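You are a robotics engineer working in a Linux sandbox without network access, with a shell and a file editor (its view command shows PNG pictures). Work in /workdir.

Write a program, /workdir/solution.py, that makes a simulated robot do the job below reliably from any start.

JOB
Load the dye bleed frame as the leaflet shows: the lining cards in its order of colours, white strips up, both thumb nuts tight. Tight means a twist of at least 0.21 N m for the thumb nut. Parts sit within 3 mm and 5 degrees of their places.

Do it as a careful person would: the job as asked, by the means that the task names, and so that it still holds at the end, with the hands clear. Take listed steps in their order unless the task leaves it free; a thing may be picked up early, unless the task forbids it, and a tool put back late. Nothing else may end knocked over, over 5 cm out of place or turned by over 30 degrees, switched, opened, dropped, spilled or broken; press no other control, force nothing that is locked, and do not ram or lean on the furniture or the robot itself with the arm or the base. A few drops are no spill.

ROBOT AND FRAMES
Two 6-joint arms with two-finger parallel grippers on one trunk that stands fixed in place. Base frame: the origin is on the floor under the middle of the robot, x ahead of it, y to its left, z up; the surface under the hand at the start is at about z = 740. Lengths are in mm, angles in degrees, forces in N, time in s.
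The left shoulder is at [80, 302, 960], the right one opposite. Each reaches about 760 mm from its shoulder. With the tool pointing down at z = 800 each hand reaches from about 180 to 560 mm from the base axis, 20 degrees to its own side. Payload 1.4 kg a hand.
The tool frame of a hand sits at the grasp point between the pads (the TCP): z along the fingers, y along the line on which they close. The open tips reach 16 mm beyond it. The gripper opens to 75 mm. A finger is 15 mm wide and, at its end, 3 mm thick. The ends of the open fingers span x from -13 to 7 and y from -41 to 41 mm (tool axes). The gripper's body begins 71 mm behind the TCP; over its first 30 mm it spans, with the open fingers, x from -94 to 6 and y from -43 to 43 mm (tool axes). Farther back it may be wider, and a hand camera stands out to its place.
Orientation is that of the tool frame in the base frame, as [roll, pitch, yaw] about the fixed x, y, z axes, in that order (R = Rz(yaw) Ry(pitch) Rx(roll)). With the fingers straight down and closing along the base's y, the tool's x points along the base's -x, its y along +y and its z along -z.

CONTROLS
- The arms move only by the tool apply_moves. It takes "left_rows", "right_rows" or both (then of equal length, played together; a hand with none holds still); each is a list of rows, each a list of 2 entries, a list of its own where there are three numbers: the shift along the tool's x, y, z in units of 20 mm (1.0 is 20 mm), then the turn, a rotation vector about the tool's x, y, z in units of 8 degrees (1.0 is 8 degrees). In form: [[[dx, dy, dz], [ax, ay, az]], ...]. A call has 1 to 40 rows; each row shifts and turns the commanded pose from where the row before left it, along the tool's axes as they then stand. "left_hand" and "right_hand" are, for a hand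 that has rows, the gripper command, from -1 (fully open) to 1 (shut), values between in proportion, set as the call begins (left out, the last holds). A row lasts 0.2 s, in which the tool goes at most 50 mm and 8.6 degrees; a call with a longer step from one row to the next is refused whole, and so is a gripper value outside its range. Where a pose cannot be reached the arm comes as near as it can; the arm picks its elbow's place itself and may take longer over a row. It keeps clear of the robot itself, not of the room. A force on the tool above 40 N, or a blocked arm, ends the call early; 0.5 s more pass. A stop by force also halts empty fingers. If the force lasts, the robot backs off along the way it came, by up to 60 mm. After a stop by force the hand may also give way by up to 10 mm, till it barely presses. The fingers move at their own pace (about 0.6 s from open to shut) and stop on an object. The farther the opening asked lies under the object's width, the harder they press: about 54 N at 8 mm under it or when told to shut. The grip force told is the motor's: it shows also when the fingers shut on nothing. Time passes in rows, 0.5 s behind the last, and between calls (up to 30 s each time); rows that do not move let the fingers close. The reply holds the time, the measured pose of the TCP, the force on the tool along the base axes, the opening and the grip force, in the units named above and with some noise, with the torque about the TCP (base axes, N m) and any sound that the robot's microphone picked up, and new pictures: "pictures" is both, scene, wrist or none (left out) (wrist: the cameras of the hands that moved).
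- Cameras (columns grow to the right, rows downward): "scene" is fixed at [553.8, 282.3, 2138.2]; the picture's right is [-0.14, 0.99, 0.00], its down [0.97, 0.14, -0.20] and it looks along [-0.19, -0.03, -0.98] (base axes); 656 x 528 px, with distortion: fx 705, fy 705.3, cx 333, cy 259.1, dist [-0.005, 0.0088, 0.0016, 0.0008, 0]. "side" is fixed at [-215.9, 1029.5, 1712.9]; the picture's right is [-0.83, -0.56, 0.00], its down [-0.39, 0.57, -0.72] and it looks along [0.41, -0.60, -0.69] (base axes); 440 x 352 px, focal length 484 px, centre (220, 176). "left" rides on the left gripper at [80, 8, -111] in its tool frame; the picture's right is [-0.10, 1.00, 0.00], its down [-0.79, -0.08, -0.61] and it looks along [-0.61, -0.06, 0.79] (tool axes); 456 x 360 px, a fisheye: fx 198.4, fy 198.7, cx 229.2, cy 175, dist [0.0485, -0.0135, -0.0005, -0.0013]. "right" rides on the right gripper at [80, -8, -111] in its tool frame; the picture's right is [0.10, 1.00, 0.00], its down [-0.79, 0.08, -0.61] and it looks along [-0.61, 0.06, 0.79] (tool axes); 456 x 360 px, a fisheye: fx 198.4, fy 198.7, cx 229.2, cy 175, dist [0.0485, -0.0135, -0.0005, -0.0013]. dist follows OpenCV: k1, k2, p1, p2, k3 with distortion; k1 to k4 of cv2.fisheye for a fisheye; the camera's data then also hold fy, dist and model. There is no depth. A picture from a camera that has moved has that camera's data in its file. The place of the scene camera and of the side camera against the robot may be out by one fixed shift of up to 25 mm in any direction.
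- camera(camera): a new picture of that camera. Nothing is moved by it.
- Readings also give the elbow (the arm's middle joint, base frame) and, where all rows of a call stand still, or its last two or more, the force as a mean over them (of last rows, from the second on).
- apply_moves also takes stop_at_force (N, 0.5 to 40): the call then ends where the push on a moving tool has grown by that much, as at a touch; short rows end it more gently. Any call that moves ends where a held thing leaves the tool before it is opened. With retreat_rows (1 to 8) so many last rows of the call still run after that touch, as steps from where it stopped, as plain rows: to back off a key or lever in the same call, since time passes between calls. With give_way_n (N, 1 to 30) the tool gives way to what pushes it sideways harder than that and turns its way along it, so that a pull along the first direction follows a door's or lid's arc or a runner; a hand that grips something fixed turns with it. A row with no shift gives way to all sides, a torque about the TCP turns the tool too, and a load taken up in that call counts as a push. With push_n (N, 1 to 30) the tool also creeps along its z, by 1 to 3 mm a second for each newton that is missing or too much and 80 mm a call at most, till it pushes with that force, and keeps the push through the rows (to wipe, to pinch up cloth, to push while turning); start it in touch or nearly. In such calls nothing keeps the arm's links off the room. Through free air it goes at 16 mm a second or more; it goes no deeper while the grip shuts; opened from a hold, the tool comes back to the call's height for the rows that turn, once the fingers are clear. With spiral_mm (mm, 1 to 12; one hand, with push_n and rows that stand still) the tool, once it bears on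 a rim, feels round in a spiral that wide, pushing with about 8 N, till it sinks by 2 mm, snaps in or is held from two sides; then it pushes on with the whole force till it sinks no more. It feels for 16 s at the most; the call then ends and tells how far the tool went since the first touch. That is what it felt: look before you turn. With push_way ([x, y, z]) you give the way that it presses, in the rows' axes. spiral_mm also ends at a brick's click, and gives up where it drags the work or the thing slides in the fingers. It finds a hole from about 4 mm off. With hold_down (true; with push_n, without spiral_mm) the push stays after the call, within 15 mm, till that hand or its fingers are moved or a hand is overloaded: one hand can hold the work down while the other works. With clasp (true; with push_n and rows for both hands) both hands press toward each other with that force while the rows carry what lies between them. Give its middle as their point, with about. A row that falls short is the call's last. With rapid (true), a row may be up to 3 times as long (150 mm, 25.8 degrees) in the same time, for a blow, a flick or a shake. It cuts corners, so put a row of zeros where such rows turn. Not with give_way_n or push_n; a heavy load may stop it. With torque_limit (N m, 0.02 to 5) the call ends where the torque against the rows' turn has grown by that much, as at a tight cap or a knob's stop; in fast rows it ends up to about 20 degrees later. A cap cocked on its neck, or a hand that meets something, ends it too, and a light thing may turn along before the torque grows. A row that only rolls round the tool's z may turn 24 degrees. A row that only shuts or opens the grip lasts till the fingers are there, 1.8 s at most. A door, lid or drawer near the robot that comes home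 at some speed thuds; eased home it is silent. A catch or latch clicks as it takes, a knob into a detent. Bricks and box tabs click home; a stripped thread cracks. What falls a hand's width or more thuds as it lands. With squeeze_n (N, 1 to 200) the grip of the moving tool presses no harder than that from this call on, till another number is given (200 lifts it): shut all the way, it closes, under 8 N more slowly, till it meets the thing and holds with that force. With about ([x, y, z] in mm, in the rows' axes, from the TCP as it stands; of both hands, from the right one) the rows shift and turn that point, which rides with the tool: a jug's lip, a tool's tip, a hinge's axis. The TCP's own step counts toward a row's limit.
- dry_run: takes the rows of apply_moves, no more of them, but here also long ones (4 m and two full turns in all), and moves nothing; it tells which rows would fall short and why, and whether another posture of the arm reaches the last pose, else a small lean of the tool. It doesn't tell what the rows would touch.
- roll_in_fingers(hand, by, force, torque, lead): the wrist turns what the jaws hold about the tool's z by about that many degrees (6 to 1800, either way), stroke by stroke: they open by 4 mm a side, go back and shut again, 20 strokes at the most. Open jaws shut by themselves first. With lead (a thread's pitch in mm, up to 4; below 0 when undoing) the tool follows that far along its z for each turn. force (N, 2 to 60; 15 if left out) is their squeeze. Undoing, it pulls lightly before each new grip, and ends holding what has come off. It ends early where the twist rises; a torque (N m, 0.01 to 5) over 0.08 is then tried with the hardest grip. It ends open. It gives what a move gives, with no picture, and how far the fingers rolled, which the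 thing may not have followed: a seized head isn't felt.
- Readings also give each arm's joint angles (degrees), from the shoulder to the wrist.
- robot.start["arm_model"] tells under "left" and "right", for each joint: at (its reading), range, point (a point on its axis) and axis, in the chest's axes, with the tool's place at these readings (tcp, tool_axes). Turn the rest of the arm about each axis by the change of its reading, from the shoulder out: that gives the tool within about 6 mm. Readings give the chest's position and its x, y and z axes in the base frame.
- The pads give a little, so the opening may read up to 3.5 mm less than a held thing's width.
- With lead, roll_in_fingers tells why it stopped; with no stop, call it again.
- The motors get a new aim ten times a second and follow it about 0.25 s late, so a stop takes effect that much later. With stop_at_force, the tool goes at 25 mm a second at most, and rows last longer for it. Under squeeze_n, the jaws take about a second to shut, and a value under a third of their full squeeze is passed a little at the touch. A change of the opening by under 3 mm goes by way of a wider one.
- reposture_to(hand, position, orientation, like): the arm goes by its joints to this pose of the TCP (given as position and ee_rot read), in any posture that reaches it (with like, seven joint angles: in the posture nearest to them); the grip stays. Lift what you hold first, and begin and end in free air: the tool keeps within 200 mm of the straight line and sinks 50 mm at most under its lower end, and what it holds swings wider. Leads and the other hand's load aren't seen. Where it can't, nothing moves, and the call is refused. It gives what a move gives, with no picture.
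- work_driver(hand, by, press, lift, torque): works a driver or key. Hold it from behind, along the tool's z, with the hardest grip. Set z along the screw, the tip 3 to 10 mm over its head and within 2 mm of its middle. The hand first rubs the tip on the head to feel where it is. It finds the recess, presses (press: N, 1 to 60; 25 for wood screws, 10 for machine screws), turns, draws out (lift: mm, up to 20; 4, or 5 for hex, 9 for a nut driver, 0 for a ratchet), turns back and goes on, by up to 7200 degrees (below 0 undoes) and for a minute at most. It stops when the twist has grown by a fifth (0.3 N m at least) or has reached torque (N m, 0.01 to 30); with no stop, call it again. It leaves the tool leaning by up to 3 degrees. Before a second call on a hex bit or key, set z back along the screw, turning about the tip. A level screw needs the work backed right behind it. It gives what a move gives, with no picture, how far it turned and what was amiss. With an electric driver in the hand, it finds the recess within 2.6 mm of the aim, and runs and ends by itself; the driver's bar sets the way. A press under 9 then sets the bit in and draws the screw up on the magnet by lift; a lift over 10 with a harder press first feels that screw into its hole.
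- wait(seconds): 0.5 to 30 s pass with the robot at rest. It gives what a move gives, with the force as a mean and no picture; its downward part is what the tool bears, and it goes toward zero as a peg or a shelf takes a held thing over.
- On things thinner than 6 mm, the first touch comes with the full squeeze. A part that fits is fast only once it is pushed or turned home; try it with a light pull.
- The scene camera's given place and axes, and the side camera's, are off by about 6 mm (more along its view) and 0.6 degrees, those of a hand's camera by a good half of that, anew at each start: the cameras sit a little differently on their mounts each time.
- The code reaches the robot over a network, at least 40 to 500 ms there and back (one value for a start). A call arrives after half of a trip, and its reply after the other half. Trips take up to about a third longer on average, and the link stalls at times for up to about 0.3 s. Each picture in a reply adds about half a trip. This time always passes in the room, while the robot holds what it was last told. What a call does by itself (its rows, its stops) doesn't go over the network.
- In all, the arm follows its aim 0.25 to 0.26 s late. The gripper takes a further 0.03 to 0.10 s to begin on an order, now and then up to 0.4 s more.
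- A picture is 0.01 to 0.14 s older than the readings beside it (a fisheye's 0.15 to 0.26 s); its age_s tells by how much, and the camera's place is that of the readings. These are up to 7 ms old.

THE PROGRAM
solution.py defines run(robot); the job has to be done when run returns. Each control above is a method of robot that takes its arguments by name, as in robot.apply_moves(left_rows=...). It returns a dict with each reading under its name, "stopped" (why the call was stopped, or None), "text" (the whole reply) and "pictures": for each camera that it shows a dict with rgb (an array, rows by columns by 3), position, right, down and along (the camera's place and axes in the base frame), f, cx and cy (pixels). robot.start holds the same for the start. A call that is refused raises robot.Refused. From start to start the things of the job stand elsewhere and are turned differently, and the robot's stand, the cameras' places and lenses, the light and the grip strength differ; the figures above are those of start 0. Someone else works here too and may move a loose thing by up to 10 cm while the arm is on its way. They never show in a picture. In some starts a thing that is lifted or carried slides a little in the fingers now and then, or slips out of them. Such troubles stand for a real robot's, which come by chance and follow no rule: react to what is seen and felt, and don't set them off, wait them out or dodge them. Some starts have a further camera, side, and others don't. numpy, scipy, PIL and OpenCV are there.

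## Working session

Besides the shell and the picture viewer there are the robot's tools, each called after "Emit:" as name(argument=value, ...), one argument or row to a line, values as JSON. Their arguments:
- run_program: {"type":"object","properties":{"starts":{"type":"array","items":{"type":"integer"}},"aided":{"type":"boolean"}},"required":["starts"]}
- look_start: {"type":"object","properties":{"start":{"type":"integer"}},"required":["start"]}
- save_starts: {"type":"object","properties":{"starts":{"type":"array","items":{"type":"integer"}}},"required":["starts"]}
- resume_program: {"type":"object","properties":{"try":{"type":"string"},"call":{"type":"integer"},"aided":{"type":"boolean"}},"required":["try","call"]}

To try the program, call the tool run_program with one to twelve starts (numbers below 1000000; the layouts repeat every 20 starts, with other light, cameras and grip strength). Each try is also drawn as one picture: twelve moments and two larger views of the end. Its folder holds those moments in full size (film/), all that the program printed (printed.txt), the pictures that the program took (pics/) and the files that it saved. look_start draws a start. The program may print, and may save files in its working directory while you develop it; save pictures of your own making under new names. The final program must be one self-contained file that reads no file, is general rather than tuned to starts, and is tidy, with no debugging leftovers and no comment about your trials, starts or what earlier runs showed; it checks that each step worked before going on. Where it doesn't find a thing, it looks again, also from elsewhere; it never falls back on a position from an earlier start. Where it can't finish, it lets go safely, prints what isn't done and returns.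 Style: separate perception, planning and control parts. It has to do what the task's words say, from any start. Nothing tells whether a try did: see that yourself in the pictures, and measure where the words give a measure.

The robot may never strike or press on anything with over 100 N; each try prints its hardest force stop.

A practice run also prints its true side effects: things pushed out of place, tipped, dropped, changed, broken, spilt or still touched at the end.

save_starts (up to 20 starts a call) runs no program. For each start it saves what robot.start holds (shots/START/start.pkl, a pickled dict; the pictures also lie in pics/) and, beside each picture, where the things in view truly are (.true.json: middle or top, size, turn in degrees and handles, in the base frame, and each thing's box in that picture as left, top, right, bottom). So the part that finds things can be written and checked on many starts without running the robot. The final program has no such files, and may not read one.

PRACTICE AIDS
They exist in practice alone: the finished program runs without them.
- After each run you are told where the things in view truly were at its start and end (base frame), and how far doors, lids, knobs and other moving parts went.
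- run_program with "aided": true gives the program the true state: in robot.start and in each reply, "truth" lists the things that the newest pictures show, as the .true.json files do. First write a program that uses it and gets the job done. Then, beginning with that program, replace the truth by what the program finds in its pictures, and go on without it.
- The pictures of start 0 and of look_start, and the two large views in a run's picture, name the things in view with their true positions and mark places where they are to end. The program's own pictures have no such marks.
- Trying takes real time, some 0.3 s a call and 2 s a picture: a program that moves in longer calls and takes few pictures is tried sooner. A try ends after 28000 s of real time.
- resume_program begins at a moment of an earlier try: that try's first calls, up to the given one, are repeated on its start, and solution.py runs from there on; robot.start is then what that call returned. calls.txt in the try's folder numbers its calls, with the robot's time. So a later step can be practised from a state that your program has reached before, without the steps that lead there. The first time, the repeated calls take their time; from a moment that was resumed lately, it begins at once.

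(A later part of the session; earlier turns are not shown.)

```bash
cd /workdir && cat src/47_world.py
```

```text
# ======================================================================================
# Perception: what lies where on the bench, and what the leaflet says.
# ======================================================================================

BENCH_MIDDLE, BENCH_EXTENT = np.array([470.0, 0.0, BENCH]), (330, 900)
CLEAR_MATCH = 0.6


class Trouble(Exception):
    """Something is not as it should be."""


def spot_leaflet(view):
    """The leaflet's pose, from its foot: a wide filled strip with bare bench before and beside it."""
    chart = Chart(view, shift(*BENCH_MIDDLE), (400, 900), 4)
    filled, seen, found = chart.share("filled"), chart.seen.astype(np.float32), []
    for yaw in span(12, 3):
        x, y, _ = np.moveaxis(apply(turn(z=-yaw), grid(100, 280, 4)), -1, 0)
        beyond = np.abs(y) - LEAFLET.width / 2
        areas = [(x > 0) & (x < 40) & (beyond < 0), (x < 0) & (x > -20) & (beyond < 0),
                 (x > 0) & (x < 24) & (beyond > 10) & (beyond < 40)]
        strip, front, flanks = (mean_by(filled, weights) / mean_by(seen, weights).clip(0.5)
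                                for weights in ((area / area.sum()).astype(np.float32) for area in areas))
        score = (strip - front - 0.5 * flanks) * (chart.points[..., 0] > 500)
        at = np.unravel_index(score.argmax(), score.shape)
        found.append((score[at], lying(*chart.points[at][:2], yaw)))
    return max(found, key=lambda match: match[0])[1] @ turn(y=-LEAFLET_SLOPE) @ shift(x=LEAFLET_HEIGHT / 2)


def read_leaflet(view, pose):
    """The cards' colours in the order of the leaflet's pictures, or None if it cannot be read."""
    chart = Chart(view, pose, (135, 205), 2)
    colour = np.log(sample(view.rgb, chart.pixels, cv2.INTER_LINEAR) + 8.0)
    hue = (colour[..., [0, 2]] - colour[..., [1]]).astype(np.float32)
    hue -= np.median(hue[chart.seen], axis=0) if chart.seen.any() else 0
    places = {}
    for name, red, blue, _ in PALETTE:
        if name in CARDS and name not in places:
            way = unit(np.array([red, blue]))
            purity = (hue @ way - 1.5 * np.abs(hue @ [-way[1], way[0]])).clip(0) * chart.seen
            patches = cv2.blur(purity, (15, 7))
            if patches.max() < 0.05:
                return None
            places[name] = apply(inv(pose), chart.points[np.unravel_index(patches.argmax(), patches.shape)])
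    if chart.seen[len(chart.seen) // 3:-10].mean() < 0.97:
        return None
    top = max(place[0] for place in places.values())
    return sorted(places, key=lambda name: (round((top - places[name][0]) / LEAFLET_ROW), -places[name][1]))


class Thing:
    """`view` is the view in which it was spotted, if any; a part `at_home` has its place on the pin tray."""

    def __init__(self, kind, pose, view=None, at_home=False):
        self.kind, self.pose, self.view, self.at_home = kind, pose, view, at_home

    @property
    def shape(self):
        return self.kind.solids, self.pose

    def is_over(self, other):
        return other.kind.solids[0].covers(apply(inv(other.pose), self.pose[:3, 3]))


class World:
    """The things on the bench, and the parts that are built in, with their poses on the base.
    `leniency` lets fainter edges pass, for things that lie in a shadow."""

    def __init__(self):
        self.outline, self.leaflet, self.leniency = None, None, 0.0
        self.fixtures, self.loose, self.built, self.misses = [], [], [], []

    # ---- what is known

    @property
    def base(self):
        return next((thing for thing in self.fixtures if thing.kind is BASE), None)

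    @property
    def trays(self):
        return [thing for thing in self.fixtures if thing.kind is not BASE]

    def lacking(self, kind):
        """How many things of a kind are not accounted for."""
        known = [thing.kind for thing in self.fixtures + self.loose] + [built for built, _ in self.built]
        return max(0, KIT[kind] - sum(is_same_part(kind, other) for other in known))

    def homes(self, kind):
        return [tray.pose @ home for tray in self.trays if tray.kind is PIN_TRAY for home in HOMES.get(kind, [])]

    def stack(self, deck):
        return [(kind.solids, deck @ seat) for kind, seat in self.built]

    def posts(self, deck):
        """What stands up from a base with the given pose, and so may hide a part."""
        return [(SHANKS, deck)] + [(kind.solids, deck @ seat) for kind, seat in self.built if kind in (PIN, NUT)]

    def shapes(self, but=None):
        things = [thing for thing in [self.leaflet] + self.fixtures + self.loose if thing and thing is not but]
        return [thing.shape for thing in things] + (self.stack(self.base.pose) if self.built else [])

    def shapes_near(self, thing):
        return [shape for shape in self.shapes(thing) if norm((shape[1] - thing.pose)[:2, 3]) < 200]

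    def lying_on(self, fixture):
        return [thing for thing in self.loose if thing.is_over(fixture)]

    def tray_under(self, thing):
        return next((tray for tray in self.trays if thing.is_over(tray)), None)

    def rested(self, thing, pose):
        """The pose in which a part comes to rest on what lies beneath it, from near a given one."""
        level, half = levelled(pose), np.abs(thing.kind.solids[0].corners()[:, :2]).max(axis=0) - 3
        feet = np.array(list(itertools.product(*(np.linspace(-h, h, int(h) + 1) for h in half * (half > 3)), [0])))
        bearers = self.fixtures + [other for other in self.loose if other.kind in LAYERS and thing.kind not in LAYERS]
        shapes = [bearer.shape for bearer in bearers] + (self.stack(self.base.pose) if self.built else [])
        floor = floor_under(apply(level, feet), shapes, height_of(pose) + 20)
        plane = np.c_[np.ones(len(feet)), feet[:, :2]]
        limits = [(None, None)] + [(-0.7, 0.7) if np.ptp(along) else (0, 0) for along in feet.T[:2]]
        height, slope_x, slope_y = linprog([1, 0, 0], -plane, -floor, bounds=limits).x
        return levelled(pose, height) @ turn(*np.degrees(np.arctan([slope_y, -slope_x])))

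    # ---- changes

    def move(self, thing, pose):
        """Gives a fixture a new pose; it takes along what lies on it."""
        for rider in self.lying_on(thing):
            rider.pose = pose @ inv(thing.pose) @ rider.pose
        thing.pose = pose

    def put(self, kind, pose):
        self.loose.append(Thing(FALLEN_PIN, pose @ turn(z=90)) if kind is PIN_BY_ENDS else Thing(kind, pose))

    def misses_at(self, pose):
        return sum(norm(place - pose[:2, 3]) < 15 for place in self.misses)

    def miss(self, thing):
        """Notes that a part was not there; one at home is only given up the second time."""
        if thing in self.loose and (not thing.at_home or self.misses_at(thing.pose)):
            self.loose.remove(thing)
        self.misses.append(thing.pose[:2, 3])

    # ---- finding things

    def survey(self, view):
        """Finds everything anew, as far as a picture of the whole bench shows it."""
        self.outline = Chart(view, shift(*BENCH_MIDDLE), BENCH_EXTENT, 4).bench_outline()
        self.leaflet = Thing(LEAFLET, spot_leaflet(view))
        view = self.bench_in(view)
        for thing in self.fixtures:
            self.follow(view.without([other.shape for other in self.fixtures if other is not thing]), thing)
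        self.loose = [thing for thing in self.loose if thing.at_home
                      or (thing.kind in PARTS and not view.shows(view.project(thing.pose[:3, 3])))]
        self.add_from(view, [*FIXTURES, *PARTS])

    def bench_in(self, view):
        return view.within(np.c_[self.outline, np.full(len(self.outline), BENCH)]).without([self.leaflet.shape])

    def follow(self, view, thing):
        """Brings a fixture's pose up to date, if the view shows it well."""
        bare = Kind(thing.kind.name, thing.kind.solids[:1], thing.kind.face, thing.kind.width)
        score, pose = spot_near(view, Thing(bare, thing.pose), 130)
        if score > CLEAR_MATCH:
            self.move(thing, levelled(fit_level(view, thing.kind, pose, 4, []).pose, 0.0))
            thing.view = view

    def add_from(self, view, kinds):
        """Adds the lacking things of some kinds that a view shows on the bench or on the trays."""
        for kind in kinds:
            if self.lacking(kind) and kind in FIXTURES:
                self.fixtures += self.spot(view.without([thing.shape for thing in self.fixtures]), kind, 0.0)
                if kind is PIN_TRAY:
                    self.loose += [Thing(part, home, at_home=True) for part in HOMES for home in self.homes(part)]
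            elif self.lacking(kind) and self.base:
                known = [thing.shape for thing in [self.base] + self.loose] + self.stack(self.base.pose)
                for part in self.spot(view.without(known), kind, RAIL_TOP * (kind in LAYERS + [WASHER])):
                    self.loose.append(self.grounded(view, part))

    def grounded(self, view, thing):
        """A thing moved along the line of sight till it rests on what is beneath it."""
        thing.pose = self.rested(thing, along_sight(view, thing.pose, height_of(self.rested(thing, thing.pose))))
        return thing

    def spot(self, view, kind, height):
        """The likeliest things of a kind that lie at some height, judged by their colours and edges."""
        def allowed(points):
            on_bench = depth_within(self.outline, points) > kind.width / 2 - 25
            return on_bench & ~view.hidden(points, [self.leaflet.shape])

        count, cell, matches = self.lacking(kind), 1.5 if kind.width < 30 else 4 if kind is TRAY else 3, []
        for score, pose in spot(view, kind, BENCH_MIDDLE + height * UP, BENCH_EXTENT, cell, count + 5, allowed):
            found, score = fit_level(view, kind, pose, 4, []), score * 0.7 ** self.misses_at(pose)
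            if is_likely(kind, score, found.support) and stands_out(view, kind, found.pose):
                matches.append((score * (0.2 + found.support), Thing(kind, levelled(found.pose, height), view)))
        return [thing for _, thing in sorted(matches, key=lambda match: -match[0])[:count]]

    def suspects(self, scene, earlier, kind):
        """Where a lacking part may be: a pin where the scene has changed, or a part back at its home."""
        things = []
        if kind is PIN:
            places = self.homes(PIN) + [self.base.pose @ shift(*hole, HOLE_FLOOR) for hole in HOLES]
            view = compared(self.bench_in(scene), earlier).without([([Rod(8, 0, 63)], place) for place in places])
            things = [self.grounded(view, Thing(lie, pose)) for lie, least in ((FALLEN_PIN, 0.33), (PIN, 0.5))
                      for score, pose in spot(view, lie, BENCH_MIDDLE, BENCH_EXTENT, 1.5, 4) if score > least]
        things += [Thing(kind, home, at_home=True) for home in self.homes(kind)]
        return [thing for thing in things if self.misses_at(thing.pose) < 3 and not thing.is_over(self.base)
                and all(norm((thing.pose - other.pose)[:2, 3]) > 12 for other in self.loose)]

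    def add_if_seen(self, view, thing):
        found = self.locate(view, thing, 10)
        if found:
            thing.pose = thing.pose if thing.at_home else self.rested(thing, found.pose)
            self.loose.append(thing)

    def add_from_base(self, sightings):
        """Adds a pin that stands or lies loose on the base, from several views with the base's pose in each."""
        views = [(view.without(self.posts(deck) + [(DECK_LINES, deck)]), deck) for view, deck in sightings]
        places, found = grid(62, 46, 2).reshape(-1, 3) + DECK * UP, []
        trust = 0.8 ** np.array([self.misses_at(self.base.pose @ shift(*place)) for place in places])
        for kind, yaw in [(PIN, 0)] + [(FALLEN_PIN, yaw) for yaw in range(0, 180, 6)]:
            middle, way = (30 * UP, UP) if kind is PIN else (5 * UP, turn(z=yaw)[:3, 0])
            axes = places[:, None] + middle + np.outer(span(27, 6), way)
            scores = np.mean([np.sqrt(likeness_to_pin(view, apply(deck, axes))) for view, deck in views], axis=0) ** 2
            scores *= trust * (kind is PIN or (np.abs(places[:, :2]) < [59, 41]).all(axis=1))
            found.append((scores.max(), Thing(kind, self.base.pose @ shift(*places[scores.argmax()]) @ turn(z=yaw))))
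        score, thing = max(found, key=lambda match: match[0])
        if score > 0.4:
            self.loose.append(thing)

    def add_from_top(self, view, deck, kind):
        """Adds a lacking washer or thumb nut that lies loose on the top plate."""
        top = next(deck @ seat @ shift(z=built.face) for built, seat in self.built if built is TOP_PLATE)
        view = view.without([shape for shape in self.stack(deck) if height_of(shape[1]) > height_of(top) - 1])
        score, pose = spot_near(view, Thing(kind, top), 60)
        found = fit_level(view, kind, pose, 4, self.posts(deck))
        if self.lacking(kind) and is_likely(kind, score, found.support):
            self.loose.append(Thing(kind, levelled(found.pose), view))

    def is_filled(self, view, deck, kind, seat):
        """Whether a part shows in its seat; a thumb nut may stand anywhere on its thread."""
        seat = deck @ seat
        found = fit_seated(view, kind, seat, self.posts(deck) + [(BASE.solids, deck)] * (kind is PIN))
        if kind is PIN:
            miss = as_step(inv(seat) @ found.pose)
            return np.abs(miss[:2]).max() < 2.2 and miss[2] < 6 and found.support > 0.55 and found.evidence > 1
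        miss = as_step(inv(seat) @ along_sight(view, found.pose, max(height_of(seat), height_of(found.pose))))
        sits = np.abs(miss[:2]).max() < 3.5 and miss[2] < (14 if kind is NUT else 3.5) and norm(miss[3:5]) < 6
        if kind in LAYERS:
            card = card_showing(view, seat @ shift(z=kind.face))
            is_right = card is kind if kind in CARDS.values() else not card
            return sits and is_right and found.support > (0.5 if card else 0.6)
        return sits and found.support > {WASHER: 0.38, NUT: 0.3}[kind]

    def locate(self, view, thing, doubt, hidden_by=()):
        """The fit of a thing, sought by its edges near its pose, then by its colours within `doubt`."""
        kind, sag = thing.kind, 4.5 if thing.kind in LAYERS else 2.0
        others = [([solid for solid in solids if height_of(pose) + solid.top > height_of(thing.pose) + 1], pose)
                  for solids, pose in self.shapes_near(thing)] + list(hidden_by)
        found = fit_level(view, kind, thing.pose, min(doubt, 10.0), others, sag)
        if doubt > 10 and found.support < 0.75 and kind.solids[0].tint:
            _, start = spot_near(view.without(hidden_by), thing, doubt)
            found = max(found, fit_level(view, kind, start, 7, others, sag), key=lambda one: one.support)
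            if kind.period == 360:
                turned = fit_level(view, kind, start @ turn(z=180), 7, others, sag)
                found = turned if turned.support > found.support + 0.1 else found
        is_supported = found.support > LEAST_SUPPORT - self.leniency * (not is_same_part(kind, PIN))
        return found if is_supported and stands_out(view.without(others), kind, found.pose) else None

    def find(self, view, thing, doubt):
        """Notes where a hand sees a loose part; tells how much higher it seems than what it rests on.
        A pin's edges are soft, so at home it is placed mostly by its tray."""
        if is_same_part(thing.kind, PIN) and thing.is_over(self.base):
            return height_of(self.locate_base(view, doubt))
        if thing.kind in ROLLERS:
            return self.find_roller(view, thing, doubt)
        tray = self.tray_under(thing)
        if thing.at_home:
            seen = self.locate(view, tray, doubt)
            if not seen:
                raise Trouble("the pin tray is not where it was")
            self.move(tray, levelled(seen.pose, 0.0))
        found = self.require(view, thing, 4 if thing.at_home else doubt)
        offset = (found.pose - thing.pose)[:2, 3]
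        if thing.at_home:
            trust = np.clip(found.evidence / 40, 0, 0.45) if thing.kind is PIN else 1
            thing.pose = shift(*trust * offset) @ thing.pose
        else:
            seen = tray and norm(offset) > 12 and self.locate(view, tray, 35)
            if seen or (tray and norm(offset) < 18):
                self.move(tray, levelled(seen.pose, 0.0) if seen else shift(*offset) @ tray.pose)
            thing.pose = self.rested(thing, found.pose)
        return height_of(found.pose) - height_of(thing.pose)

    def find_roller(self, view, pin, doubt):
        """A fallen pin beside a fixture is placed by that, which also tells the height and may hide it."""
        def gap(fixture):
            return np.max(np.abs(apply(inv(fixture.pose), pin.pose[:3, 3])[:2]) - fixture.kind.solids[0].high[:2])

        fixture, sag = min(self.fixtures, key=gap), 0.0
        steep = unit(view.pose[:3, 3] - pin.pose[:3, 3])[2] > 0.5
        seen = steep and gap(fixture) < 45 and self.locate(view, fixture, 10)
        if seen and seen.support > 0.75:
            pose, sag = levelled(seen.pose, 0.0) @ inv(fixture.pose) @ pin.pose, height_of(seen.pose)
            self.move(fixture, levelled(seen.pose, 0.0))
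            pin.pose, doubt = pose, doubt if doubt > 10 else 3
            view = View(view.picture, shift(z=-sag) @ view.pose, view.blind)
        axis = apply(pin.pose @ pin.kind.solids[0].axis, np.outer(span(27, 3), [1, 0, 0]))
        if not seen or np.mean(view.shows(view.project(axis)) & ~view.hidden(axis, self.shapes_near(pin), 1.5)) > 0.6:
            pin.pose = self.rested(pin, self.require(view, pin, doubt).pose)
        return sag

    def require(self, view, thing, doubt):
        found = self.locate(view, thing, doubt)
        if not found:
            self.miss(thing)
            raise Trouble(f"the {thing.kind.name} is not where it was")
        return found

    def locate_base(self, view, doubt, hidden_by=()):
        """The base's pose as a hand sees it just now."""
        found = self.locate(view, self.base, doubt, hidden_by)
        if not found:
            raise Trouble("the base is not where it was")
        deck = self.refit_base(view, found.pose, list(hidden_by))
        self.move(self.base, levelled(deck, 0.0))
        return deck

    def refit_base(self, view, deck, hidden_by):
        """The top plate may hide both ends of the base; then what sits on the studs tells where it is."""
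        on_studs = [Mounted(solid, seat[:3, 3]) for kind, seat in self.built if kind in (WASHER, NUT)
                    for solid in kind.solids]
        if not on_studs:
            return deck
        others = hidden_by + [(kind.solids, deck @ seat) for kind, seat in self.built if kind not in (WASHER, NUT)]
        start = search(view, BASE.solids + on_studs, deck, [span(16), span(2), [0], [0], [0], [0]], others)
        return fit(view, BASE.solids + on_studs, start, [6, 6, 2, 0.5, 0.5, 4], others).pose

    def sight(self, view, thing, rough):
        """The fit of a big thing in all six freedoms; `rough` while the arm's errors are unknown."""
        kind, others = thing.kind, self.shapes_near(thing)
        _, start = spot_near(view, thing, 90 if rough else 25)
        steps = [span(16, 2), span(16, 2), span(14, 7)] if rough else [span(7.5, 1.5), span(7.5, 1.5), span(4, 4)]

        def riders(pose):
            return [(solids, pose @ inv(thing.pose) @ place) for solids, place in others]

        fits = []
        for yaw in np.arange(0, kind.period, 180):
            pose = search(view, kind.solids, start @ turn(z=yaw), steps + [[0], [0], span(4, 2)], riders(start))
            fits.append(fit(view, kind.solids, pose, [20, 20, 10, 4, 4, 10], riders(pose),
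                            radii=(5, 4, 3, 2, 1.25, 1.25)))
        found = max(fits, key=lambda one: one.support)
        return found if found.support > LEAST_SUPPORT else None


def is_likely(kind, score, support):
    """Whether a thing is there, given the match of its colours and the support of its edges."""
    return score * (0.2 + support) > 0.4 or (kind is NUT and score > 0.2 and support > 0.75)


def stands_out(view, kind, pose):
    """A plate may be as pale as a tray, but unlike a tray's corner it differs from what is on each side."""
    if kind is not PLATE:
        return True
    half = kind.solids[0].high[:2]
    chart = Chart(view, pose @ shift(z=kind.face), half + 12, 2)
    local, colour = apply(inv(pose), chart.points)[..., :2], sample(view.tints["colour"], chart.pixels)
    inside = chart.seen & (np.abs(local) < half - 4).all(axis=2)
    if inside.sum() < 20:
        return False
    contrast = norm((colour - np.median(colour[inside], axis=0)) * [1, 1, 0.6], axis=2)
    sides = [chart.seen & (sign * local[..., axis] > half[axis] + 4) for axis in (0, 1) for sign in (1, -1)]
    return all(np.median(contrast[side]) > 0.115 for side in sides if side.sum() > 10)


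def floor_under(points, shapes, below):
    """The height of the highest of the shapes under each point, of those that stay below some height."""
    heights = np.zeros(len(points))
    for solids, pose in shapes:
        local = apply(inv(pose), points)
        for solid in solids:
            if height_of(pose) + solid.top < below:
                heights = np.maximum(heights, solid.covers(local) * (height_of(pose) + solid.top))
    return heights


def along_sight(view, pose, height):
    """A pose moved along the line of sight to some height."""
    sight = pose[:3, 3] - view.pose[:3, 3]
    return shift(*sight * (height - height_of(pose)) / sight[2]) @ pose


def spot_near(view, thing, doubt):
    """The best match of a thing's colours within `doubt` mm of its own pose: (score, pose)."""
    kind, size = thing.kind, doubt + thing.kind.solids[0].reach + 25
    (score, pose), = spot(view, kind, thing.pose[:3, 3], (size, size), min(size / 70, kind.width / 7), 1,
                          lambda points: norm(points[..., :2] - thing.pose[:2, 3], axis=-1) < doubt)
    back = yaw_of(thing.pose) - yaw_of(pose)
    return score, pose @ turn(z=back if kind.is_round else back - wrap(back, 180))


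def card_showing(view, face):
    """The card whose colour shows on the upper face of the stack, if any."""
    chart = Chart(view, face, (30, 22), 2)
    shares = {card: chart.share(colour).sum() / (chart.seen.sum() + 1) for colour, card in CARDS.items()}
    card = max(shares, key=shares.get)
    return card if shares[card] > 0.3 else None


def fit_level(view, kind, pose, doubt, others, sag=0.1):
    """The fit of a lying thing whose place is known to within `doubt` mm, its height to about `sag`."""
    if kind in ROLLERS:
        return fit_roller(view, kind.solids[0], pose, int(doubt), others)
    steps = span(doubt, max(1.0, doubt / 7))
    yaws = span(0 if kind.is_round else 4, min(2.0, 110 / kind.solids[0].reach))
    heights = np.arange(-3, 10, 3) if sag > 3 else [0]
    start = search(view, kind.solids, pose, [steps, steps, heights, [0], [0], yaws], others)
    tilt = 0.5 if tilt_of(pose) < 2 else 3.0
    return fit(view, kind.solids, start, [6, 6, sag, tilt, tilt, 0.01 if kind.is_round else 4], others)


def fit_roller(view, roller, pose, doubt, others):
    """The fit of a fallen pin. Its edges are soft, so it is sought as a grey ridge between two flanks.
    Its place along its length is left alone as far as it is seen end on."""
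    axis, best = pose @ roller.axis, Fit(pose)
    lengthwise = int(round(doubt * (1 - abs(unit(view.pose[:3, 3] - axis[:3, 3]) @ axis[:3, 0])) ** 2))
    along = np.abs(span(38))[:, None]
    body, beyond = ((area / area.sum()).astype(np.float32) for area in (along < 29, along > 32))
    for yaw in span(3 + doubt, 1.5):
        chart = Chart(view, axis @ turn(z=yaw), (lengthwise + 40, doubt + 10), 1)
        colour = cv2.blur(sample(view.tints["colour"], chart.pixels, cv2.INTER_LINEAR), (1, 3))
        crest = cv2.blur(colour, (3, 1))
        steps = np.array([[crest - np.roll(colour, side * width, axis=1) for side in (1, -1)] for width in range(4, 8)])
        ridge = np.hypot(norm(steps[..., :2], axis=-1), 0.6 * steps[..., 2].clip(0)).min(axis=1).mean(axis=0)
        ridge *= np.exp(-(norm(crest[..., :2], axis=2) / 0.45) ** 2)
        seen = (chart.seen & ~view.hidden(chart.points, others)).astype(np.float32)
        ridge = 2 * seen * ridge / (ridge + 0.2)
        support = (mean_by(ridge, body) / mean_by(seen, body).clip(0.6) - mean_by(ridge, beyond) / 2)[40:-40, 10:-10]
        if support.max() > best.support:
            x, y = np.unravel_index(support.argmax(), support.shape)
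            best = Fit(axis @ turn(z=yaw) @ shift(x - lengthwise, y - doubt) @ inv(roller.axis), support.max())
    return best


def likeness_to_pin(view, axes):
    """How much each row of points looks like the axis of a pin: of another colour than both its flanks."""
    across = 6.5 * unit(np.cross(axes - view.pose[:3, 3], axes[:, -1:] - axes[:, :1]))
    pixels = [view.project(axes + side * across) for side in (0, 1, -1)]
    crest, left, right = (sample(view.tints["colour"], at, cv2.INTER_LINEAR) for at in pixels)
    step = ((crest - left) * (crest - right) @ [1, 1, 0.36]).clip(0)
    return np.where(view.shows(pixels[0]), step / (step + 0.01), 0.25).mean(axis=1)


def fit_seated(view, kind, seat, others):
    """The fit of a part at or somewhat above its seat."""
    start = search(view, kind.solids, seat, [span(1), span(1), np.arange(-2, 16, 0.5), [0], [0], [0]], others)
    return fit(view, kind.solids, start, [1, 1, 3, 2, 2, 0.01 if kind.is_round else 1.5], others)


def fit_held(view, kind, pose, others):
    """Two fits of a part in the fingers: where it was, and where it has slid or swung to (or None)."""
    pivot, spin = min(kind.face, HANDLING[kind].tips + 5) * UP, 0.01 if kind.is_round else 1.0
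    steady = fit(view, kind.solids, pose, [1.0, 0.5, 0.4 if kind is PIN else 1.0, 1.2, 1.3, spin], others, pivot=pivot)
    best, best_evidence = None, steady.evidence + 2
    if kind is PIN:
        starts = [pose @ shift(z=z) for z in np.arange(-16, 6, 1.5)]
        spread, penalty = [0.3, 0.5, 1, 1.2, 0.3, spin], 0.25
    else:
        ranges = [[span(2.4, 0.6), [0], np.arange(-7, 2.1), [0], span(10, 1), [0]]]
        ranges += [[span(9, 1.5), span(1.5, 1.5), span(7.5, 1.5), [0], span(30, 2), [0]]] * int(steady.support < 0.7)
        starts = [search(view, kind.solids, steady.pose, steps, others, pivot) for steps in ranges]
        spread, penalty = [1.0, 0.5, 1.0, 1.2, 2.0, spin], 0.6
    for start in starts:
        found = fit(view, kind.solids, start, spread, others, radii=(2, 1.25, 1.25), pivot=pivot)
        step = as_step(inv(steady.pose) @ found.pose, pivot)
        evidence = found.evidence - penalty * norm(step[:3]) - 0.25 * abs(step[4])
        if evidence > best_evidence and found.support > LEAST_SUPPORT:
            best, best_evidence = found, evidence
    return steady, best
```

```bash
cd /workdir && cat src/70_job.py
```

```text
# ======================================================================================
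# Control: the job, step by step.
# ======================================================================================

AIM_BIASES = {PIN: 0.3, NUT: -0.5}
AIM_SHIFTS = (0, 0, -0.8, 0.8, 0, -0.8, 0.8, -1.8, 1.8)
CALIBRATION_LOOKS = [(0, 10, 150), (60, 10, 125), (-60, 10, 125), (0, 0, 110), (0, 30, 125)]
SWEEP = [lying(430, y) for y in sorted(span(600, 200), key=abs)] + [lying(340, y) for y in range(-500, 600, 200)]
FAR = 520.0
MOST_TRIES = 10


class Job:
    def __init__(self, robot):
        self.robot, self.world = robot, World()
        self.arms = [Arm(robot, side) for side in ("left", "right")]
        self.scene, self.first_picture, self.scene_error = None, None, np.eye(4)
        self.begun, self.drawn = None, {}

    # ---- getting about

    def go(self, arm, joints):
        for other in self.arms:
            if other is not arm:
                self.park(other)
        self.travel(arm, joints)

    def travel(self, arm, joints):
        arm.follow(plan_route(arm, joints, arm.spheres(), Obstacles(self.world.shapes())))

    def park(self, arm):
        if not arm.is_parked():
            self.travel(arm, PARKED)
        if not arm.aim_known:
            arm.take_aim()

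    def look_at(self, arm, target, yaw, lean, distance):
        joints = viewpoint(arm, target, yaw, lean, distance, Obstacles(self.world.shapes()))
        if joints is None:
            return None
        self.go(arm, joints)
        return arm.look()

    def look_over(self, arm, thing):
        """A close view of a part; a fallen pin is best seen from straight above."""
        return self.look_at(arm, thing.pose[:3, 3], 0, -15 if thing.kind in ROLLERS else 5, 90)

    def nearer_arm(self, thing):
        return min(self.arms, key=lambda arm: distance_from(arm, thing.pose))

    @property
    def builder(self):
        return self.nearer_arm(self.world.base)

    # ---- looking round

    def survey(self):
        for arm in self.arms:
            self.park(arm)
        picture = self.robot.camera(camera="scene")["pictures"]["scene"]
        self.scene = View(picture, camera_pose(picture) @ self.scene_error).without(
            [shape for arm in self.arms for shape in arm.shapes()])
        self.first_picture = self.first_picture or picture
        self.world.survey(self.scene)
        self.seek(FIXTURES)
        if not self.world.base:
            raise Trouble("the base is not to be seen")

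    def seek(self, kinds):
        """Goes over the bench with the hands' cameras while things of some kinds are lacking."""
        arms = [arm for arm in self.arms if arm.calibration.done] or self.arms
        for place in SWEEP:
            if any(self.world.lacking(kind) for kind in kinds):
                view = self.look_at(min(arms, key=lambda arm: distance_from(arm, place)), place[:3, 3], 0, 10, 190)
                if view:
                    self.world.add_from(view, kinds)

    def frame_views(self, arm, hidden_by=()):
        """Views of the frame from several sides, each with the base's pose in it."""
        arm.open(FULL_OPENING)
        for yaw in (0, 60, -60):
            view = self.look_at(arm, self.world.base.pose[:3, 3] + 50 * UP, yaw, 10, 110)
            if view:
                yield view, self.world.locate_base(view, 30, hidden_by)

    def calibrate(self, arm):
        """Finds the arm's errors from several looks at the big things near it."""
        world = self.world
        calibration = arm.calibration = Calibration(arm.side, not any(one.calibration.done for one in self.arms))
        things = sorted(world.trays, key=lambda tray: distance_from(arm, tray.pose) + 150 * (tray.kind is PIN_TRAY))
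        things = [world.base] * (arm is self.builder) + things
        expected = {thing: thing.pose for thing in things if thing is things[0] or distance_from(arm, thing.pose) < 620}
        looks = [(things[0], look) for look in CALIBRATION_LOOKS]
        looks += [(thing, (0, 0, 150)) for thing in expected if thing is not things[0]]
        poses = {}
        arm.open(FULL_OPENING)
        for thing, (yaw, lean, distance) in looks:
            view = self.look_at(arm, thing.pose[:3, 3] + 15 * UP, yaw, lean, distance + 0.25 * (thing.kind.width - 96))
            if view:
                calibration.see_fingers(view.picture, arm.opening)
                found = world.sight(view, thing, len(calibration.sightings) < 2 or thing not in poses)
                if found:
                    calibration.add(thing, arm.joints, view, found)
                    if abs(wrap(yaw_of(found.pose) - yaw_of(expected[thing]))) > 90:
                        expected[thing] = expected[thing] @ turn(z=180)
                    poses = calibration.refine(expected)
                    for one, pose in poses.items():
                        world.move(one, pose)
        if len(calibration.sightings) < 4:
            raise Trouble(f"the {arm.side} arm's looks do not agree")
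        calibration.done = True
        if calibration.leads:
            self.correct_scene(expected, poses)

    def correct_scene(self, expected, poses):
        """Makes the scene camera agree with the leading arm about the things that both have seen."""
        overseen = {thing: pose for thing, pose in poses.items() if thing.view.picture is self.scene.picture}
        if overseen:
            error = camera_error(self.scene, expected, overseen)
            self.scene_error = self.scene_error @ error
            self.scene = View(self.scene.picture, self.scene.pose @ error, self.scene.blind)
            self.world.survey(self.scene)

    def ready(self, arm):
        if not arm.calibration.done:
            self.calibrate(arm)
        return arm

    def read_order(self):
        arm = self.ready(self.builder)
        self.seek(PARTS)
        pose = self.world.leaflet.pose
        for lean, distance in ((50, 230), (40, 270), (58, 200)):
            outward = np.degrees(np.arctan2(*(pose[:2, 3] - mirrored(arm.side, shift(*SHOULDER))[:2, 3])[::-1]))
            view = self.look_at(arm, apply(pose, [26, 0, 0]), -outward, lean, distance)
            colours = view and read_leaflet(view, pose)
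            if colours:
                return colours
        colours = read_leaflet(self.scene, pose)
        if not colours:
            raise Trouble("the leaflet cannot be read")
        return colours

    # ---- picking up and putting down

    def inspect(self, arm, thing):
        """Finds a part with a hand's camera, if that gets there."""
        view = self.look_over(arm, thing)
        if view:
            self.world.find(view, thing, 30)
        return bool(view)

    def close_on(self, arm, thing, grasp, sag):
        """Grips a thing that seems `sag` mm higher than it is; gives it with its pose in the tool frame."""
        tool, rise = grasp.tool(thing, self.world)
        tool = shift(z=sag) @ tool
        arm.glide(shift(z=4) @ tool, 5)
        arm.settle(tool, ORIGIN, LOOSE, 4, tries=5)
        depth = height_of(tool) - 3 * (rise > 0)
        for _ in range(3):
            arm.dip(ORIGIN, depth)
            if rise > 0 or abs(height_of(arm.pose) - depth) < 1.3:
                break
        arm.shut(HANDLING[thing.kind].squeeze)
        if not arm.holds(thing.kind):
            self.world.miss(thing)
            raise Trouble(f"the fingers missed the {thing.kind.name}")
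        if rise > 0:
            sag += np.clip(height_of(arm.pose) - height_of(tool), -3, 3)
        held = inv(arm.pose) @ shift(z=sag) @ thing.pose @ turn(z=grasp.yaw)
        return Thing(thing.kind, shift(y=-apply(held, (HANDLING[thing.kind].tips + 4) * UP)[1]) @ held)

    def pick_up(self, arm, thing, onward):
        kind, world = thing.kind, self.world
        inspected = kind in ROLLERS and self.inspect(arm, thing)
        for doubt in (10 if inspected else 30, 10, 10):
            _, grasp = plan_grasp(arm, thing, world, onward)
            if not grasp:
                world.miss(thing)
                raise Trouble(f"the {kind.name} cannot be gripped")
            planned = grasp.tool(thing, world)[0]
            self.go(arm, raised(arm, arm.calibration.joints(planned), 45))
            if abs(arm.opening - opening_for(kind)) > 1.5:
                arm.open(opening_for(kind))
            sag = world.find(arm.look(), thing, doubt)
            tool = shift(z=sag) @ grasp.tool(thing, world)[0]
            if norm((tool - planned)[:3, 3]) < 12 and joint_margin(arm.calibration.joints(shift(z=18) @ tool)) > 1:
                break
        arm.glide(shift(z=18) @ tool)
        arm.load = self.close_on(arm, thing, grasp, world.find(arm.look(), thing, 5))
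        world.loose.remove(thing)
        arm.rise(34 if kind is PIN else 24, 5)
        arm.watch_load(arm.look(), clear=True)

    def put_down(self, arm, places=None):
        """Lays the held part at the best of some resting places, or wherever there is room."""
        kind, held = arm.load.kind, arm.load.pose
        places = places or resting_places(kind, self.world, arm, arm, lambda _: 0.0)
        _, plan = plan_rest(arm, kind, held, places, Obstacles(self.world.shapes()))
        if not plan:
            raise Trouble(f"there is no room for the {kind.name}")
        seat, placement = plan
        self.go(arm, arm.calibration.joints(shift(z=15 + placement.drop) @ seat @ placement.attitude @ inv(held)))
        arm.watch_load(arm.look(), clear=True)
        tool = seat @ placement.attitude @ inv(arm.load.pose)
        arm.glide(shift(z=5) @ tool, 5)
        arm.settle(tool, arm.load.pose[:3, 3], 1.5 * LOOSE, 5, tries=3)
        arm.dip(arm.load.pose[:3, 3], height_of(seat) - 1.5)
        self.world.put(kind, levelled(arm.load_shape[1], height_of(seat)))
        arm.let_go()
        arm.rise(25)

    def slide(self, arm, tray, ways):
        """Slides a tray by one of its rails, by the first of some shifts that has room."""
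        world = self.world
        view = self.look_at(arm, tray.pose[:3, 3], 0, 5, 150)
        found = view and world.locate(view, tray, 25)
        if not found:
            return
        world.move(tray, levelled(found.pose, 0.0))
        plan = plan_slide(arm, tray, ways, world)
        if not plan:
            return
        rail, grasp, way = plan
        arm.open(opening_for(RAIL))
        self.go(arm, arm.calibration.joints(shift(z=20) @ grasp.tool(rail, world)[0]))
        found = world.locate(arm.look(), tray, 5) or found
        rail.pose = levelled(found.pose, 0.0) @ inv(tray.pose) @ rail.pose
        self.close_on(arm, rail, grasp, height_of(found.pose))
        start = arm.pose
        self.drawn.setdefault(tray, (arm, tray.pose[:3, 3]))
        arm.glide(shift(*way) @ start, 4, in_touch=True)
        arm.open(opening_for(RAIL))
        world.move(tray, levelled(arm.pose @ inv(start) @ tray.pose, 0.0))
        arm.rise(25)

    def push_back(self, tray):
        """Returns a tray that was drawn nearer to where it stood."""
        arm, place = self.drawn[tray]
        self.survey()
        way = place - tray.pose[:3, 3]
        if norm(way) > 25:
            self.slide(arm, tray, [share * way for share in (1.1, 0.7)])
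            if norm(place - tray.pose[:3, 3]) > 35:
                raise Trouble("a tray is not back in its place")

    def fetch(self, slot):
        """Gets a part for the slot into the building hand, by way of a better place if need be."""
        world, builder, thing = self.world, self.builder, self.nearest(slot.kind)
        onward = filling_cost(builder, slot, thing.kind, world)
        bearable = min(cost + onward(held) for cost, _, held in grips_for(thing.kind, True)) + 3.2
        if plan_grasp(builder, thing, world, onward)[0] > bearable:
            nearer = self.ready(self.nearer_arm(thing))
            self.inspect(nearer, thing)
            tray = world.tray_under(thing)
            if (tray and tray.kind is TRAY and tray not in self.drawn and distance_from(nearer, thing.pose) > FAR
                    and plan_grasp(nearer, thing, world)[0] > 4.0):
                self.slide(nearer, tray, ways_nearer(nearer, thing))
        leaning = thing.kind is FALLEN_PIN and tilt_of(thing.pose) > 3
        if leaning or plan_grasp(builder, thing, world, onward)[0] > bearable:
            relay = plan_relay([arm for arm in self.arms if arm.calibration.done], builder, thing, world, onward)
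            if relay:
                thing.kind, thing.pose = relay.kind, relay.pose
                self.pick_up(relay.carrier, thing, relay.onward)
                self.put_down(relay.carrier, relay.places)
                thing = world.loose[-1]
        self.pick_up(builder, thing, onward)
        if thing.kind is FALLEN_PIN:
            builder.load = Thing(PIN, stood_up(builder.load.pose))

    def nearest(self, kind):
        """The part to take next. A stray one goes first, while the frame is still open."""
        things = [thing for thing in self.world.loose if is_same_part(thing.kind, kind)]
        if not things:
            raise Trouble(f"no {kind.name} is to be seen")
        return min(things, key=lambda thing: (self.world.misses_at(thing.pose), thing.at_home,
                                              distance_from(self.builder, thing.pose)))

    # ---- getting lost parts back

    def is_filled(self, arm, slot):
        votes = [self.world.is_filled(view, deck, slot.kind, slot.seat)
                 for view, deck in self.frame_views(arm, [slot.shape(self.world.base.pose)])]
        return 2 * sum(votes) >= max(1, len(votes))

    def retrieve(self, arm, slot):
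        """Seeks a lacking part in the likely places, on the bench and on the frame."""
        world, kind = self.world, slot.kind
        for thing in world.suspects(self.scene, self.first_picture, kind):
            view = world.lacking(kind) and self.look_over(self.ready(self.nearer_arm(thing)), thing)
            if view:
                world.add_if_seen(view, thing)
        if world.lacking(kind) and kind is PIN:
            world.add_from_base(self.frame_views(arm))
            return
        if kind in LAYERS and slot is self.begun:
            self.lift_out(arm, slot)
        if not arm.load:
            self.seek([kind])
        if world.lacking(kind) and kind not in LAYERS:
            for view, deck in self.frame_views(arm):
                world.add_from_top(view, deck, kind)

    def lift_out(self, arm, slot):
        """Shuts the fingers over a layer's seat, so as to take out the layer if it is stuck there."""
        world, stuck = self.world, shift(z=12) @ slot.seat
        thing = Thing(slot.kind, world.base.pose @ stuck)
        _, grasp = plan_grasp(arm, thing, world, filling_cost(arm, slot, slot.kind, world))
        if grasp:
            rise = STUD_TOP + 20 - stuck[2, 3]
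            self.go(arm, raised(arm, arm.calibration.joints(grasp.tool(thing, world)[0]), rise))
            thing.pose = world.locate_base(arm.look(), 30, [thing.shape]) @ stuck
            arm.glide(shift(z=rise) @ grasp.tool(thing, world)[0])
            try:
                arm.load = self.close_on(arm, thing, grasp, 0.0)
            except Trouble:
                arm.open(FULL_OPENING)
            arm.rise(rise, 4)
            if arm.load:
                arm.watch_load(arm.look(), world.posts(world.base.pose), clear=True)

    # ---- building

    def fill(self, slot):
        """Fills a slot, going on from wherever an earlier try has left its part."""
        world, arm = self.world, self.ready(self.builder)
        for one in self.arms:
            if one.load and (one is not arm or one.load.kind is not slot.kind):
                self.put_down(one)
        astray = not arm.load and (slot is self.begun or world.lacking(slot.kind))
        if not (astray and self.is_filled(arm, slot)):
            if astray and world.lacking(slot.kind):
                self.retrieve(arm, slot)
            if not arm.load:
                self.fetch(slot)
            self.begun = slot
            self.put_in(arm, slot)
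        if slot.kind is NUT:
            self.tighten(slot)
        world.built.append((slot.kind, slot.seat))

    def put_in(self, arm, slot):
        """Leads the held part to its seat and checks it there; lays it aside if it does not go in."""
        for aside in AIM_SHIFTS:
            insertion = self.approach(arm, slot, AIM_BIASES.get(slot.kind, 0.0) + aside)
            if not insertion:
                break
            if insertion.lead_down():
                insertion.release()
                view = arm.look()
                deck = self.world.locate_base(view, 5, [slot.shape(insertion.deck)])
                if self.world.is_filled(view, deck, slot.kind, slot.seat) or self.is_filled(arm, slot):
                    return
                raise Trouble(f"the {slot.kind.name} does not sit right")
            insertion.withdraw()
        self.put_down(arm)
        raise Trouble(f"the {slot.kind.name} does not go in as it was held")

    def approach(self, arm, slot, bias):
        """Brings the held part over its slot, planning anew if the base or the part has moved.
        Gives the insertion that can begin there, or None."""
        world = self.world
        for _ in range(4):
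            _, placement = plan_filling(arm, slot, arm.load.pose, world, Obstacles(world.shapes()))
            if not placement:
                break
            insertion = Insertion(world, arm, slot, placement, bias)
            planned = insertion.tool(insertion.clear_height)
            self.go(arm, raised(arm, arm.calibration.joints(planned), 27 if slot.kind is PIN else 12))
            insertion.watch(120, clear=True)
            now = insertion.tool(insertion.clear_height)
            if norm(as_step(inv(planned) @ now)) < 10 and joint_margin(arm.calibration.joints(now)) > 1:
                return insertion
        return None

    def tighten(self, slot):
        arm = self.builder
        screwing = Screwing(self.world, arm, slot)
        arm.open(opening_for(NUT))
        self.go(arm, arm.calibration.joints(screwing.tool(screwing.first, -25)))
        screwing.descend()
        screwing.tighten()

    # ---- the whole

    def lift_clear(self, arm):
        """Frees a hand from whatever it was at, keeping what it holds well."""
        if arm.load and not arm.holds(arm.load.kind):
            arm.load = None
        if not arm.is_parked():
            if not arm.load and arm.opening < 60:
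                arm.open(arm.opening + 12)
            arm.rise(max(20.0, STUD_TOP + 30 - height_of(arm.pose)))
            if not arm.aim_known:
                arm.take_aim()

    def retire(self):
        for arm in self.arms:
            self.lift_clear(arm)
        for arm in self.arms:
            if arm.load:
                self.put_down(arm)
            self.park(arm)

    def persist(self, step, *arguments):
        """Does a step; after trouble, looks at the whole bench again and tries anew."""
        for attempt in range(MOST_TRIES):
            self.world.leniency = min(0.15, 0.05 * attempt)
            try:
                if attempt or not self.scene:
                    for arm in self.arms:
                        self.lift_clear(arm)
                    self.survey()
                return step(*arguments)
            except (Trouble, self.robot.Refused, np.linalg.LinAlgError) as trouble:
                print(f"Trouble: {trouble}.")
        raise Trouble("nothing helped")

    def run(self):
        steps = {}
        try:
            slots = assembly(self.persist(self.read_order))
            steps = {f"step {number}, the {slot.kind.name}": (self.fill, slot) for number, slot in enumerate(slots, 1)}
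            steps["the check of the first thumb nut"] = self.tighten, slots[-2]
            for name in list(steps):
                self.persist(*steps[name])
                del steps[name]
            print("The frame is loaded and both thumb nuts are tight.")
        except Trouble:
            print("Not done:", "; ".join(steps) or "everything")
        for step in [(self.retire,)] + [(self.push_back, tray) for tray in self.drawn] + [(self.retire,)]:
            try:
                self.persist(*step)
            except Trouble:
                print("Not done: tidying up")


def run(robot):
    Job(robot).run()
```

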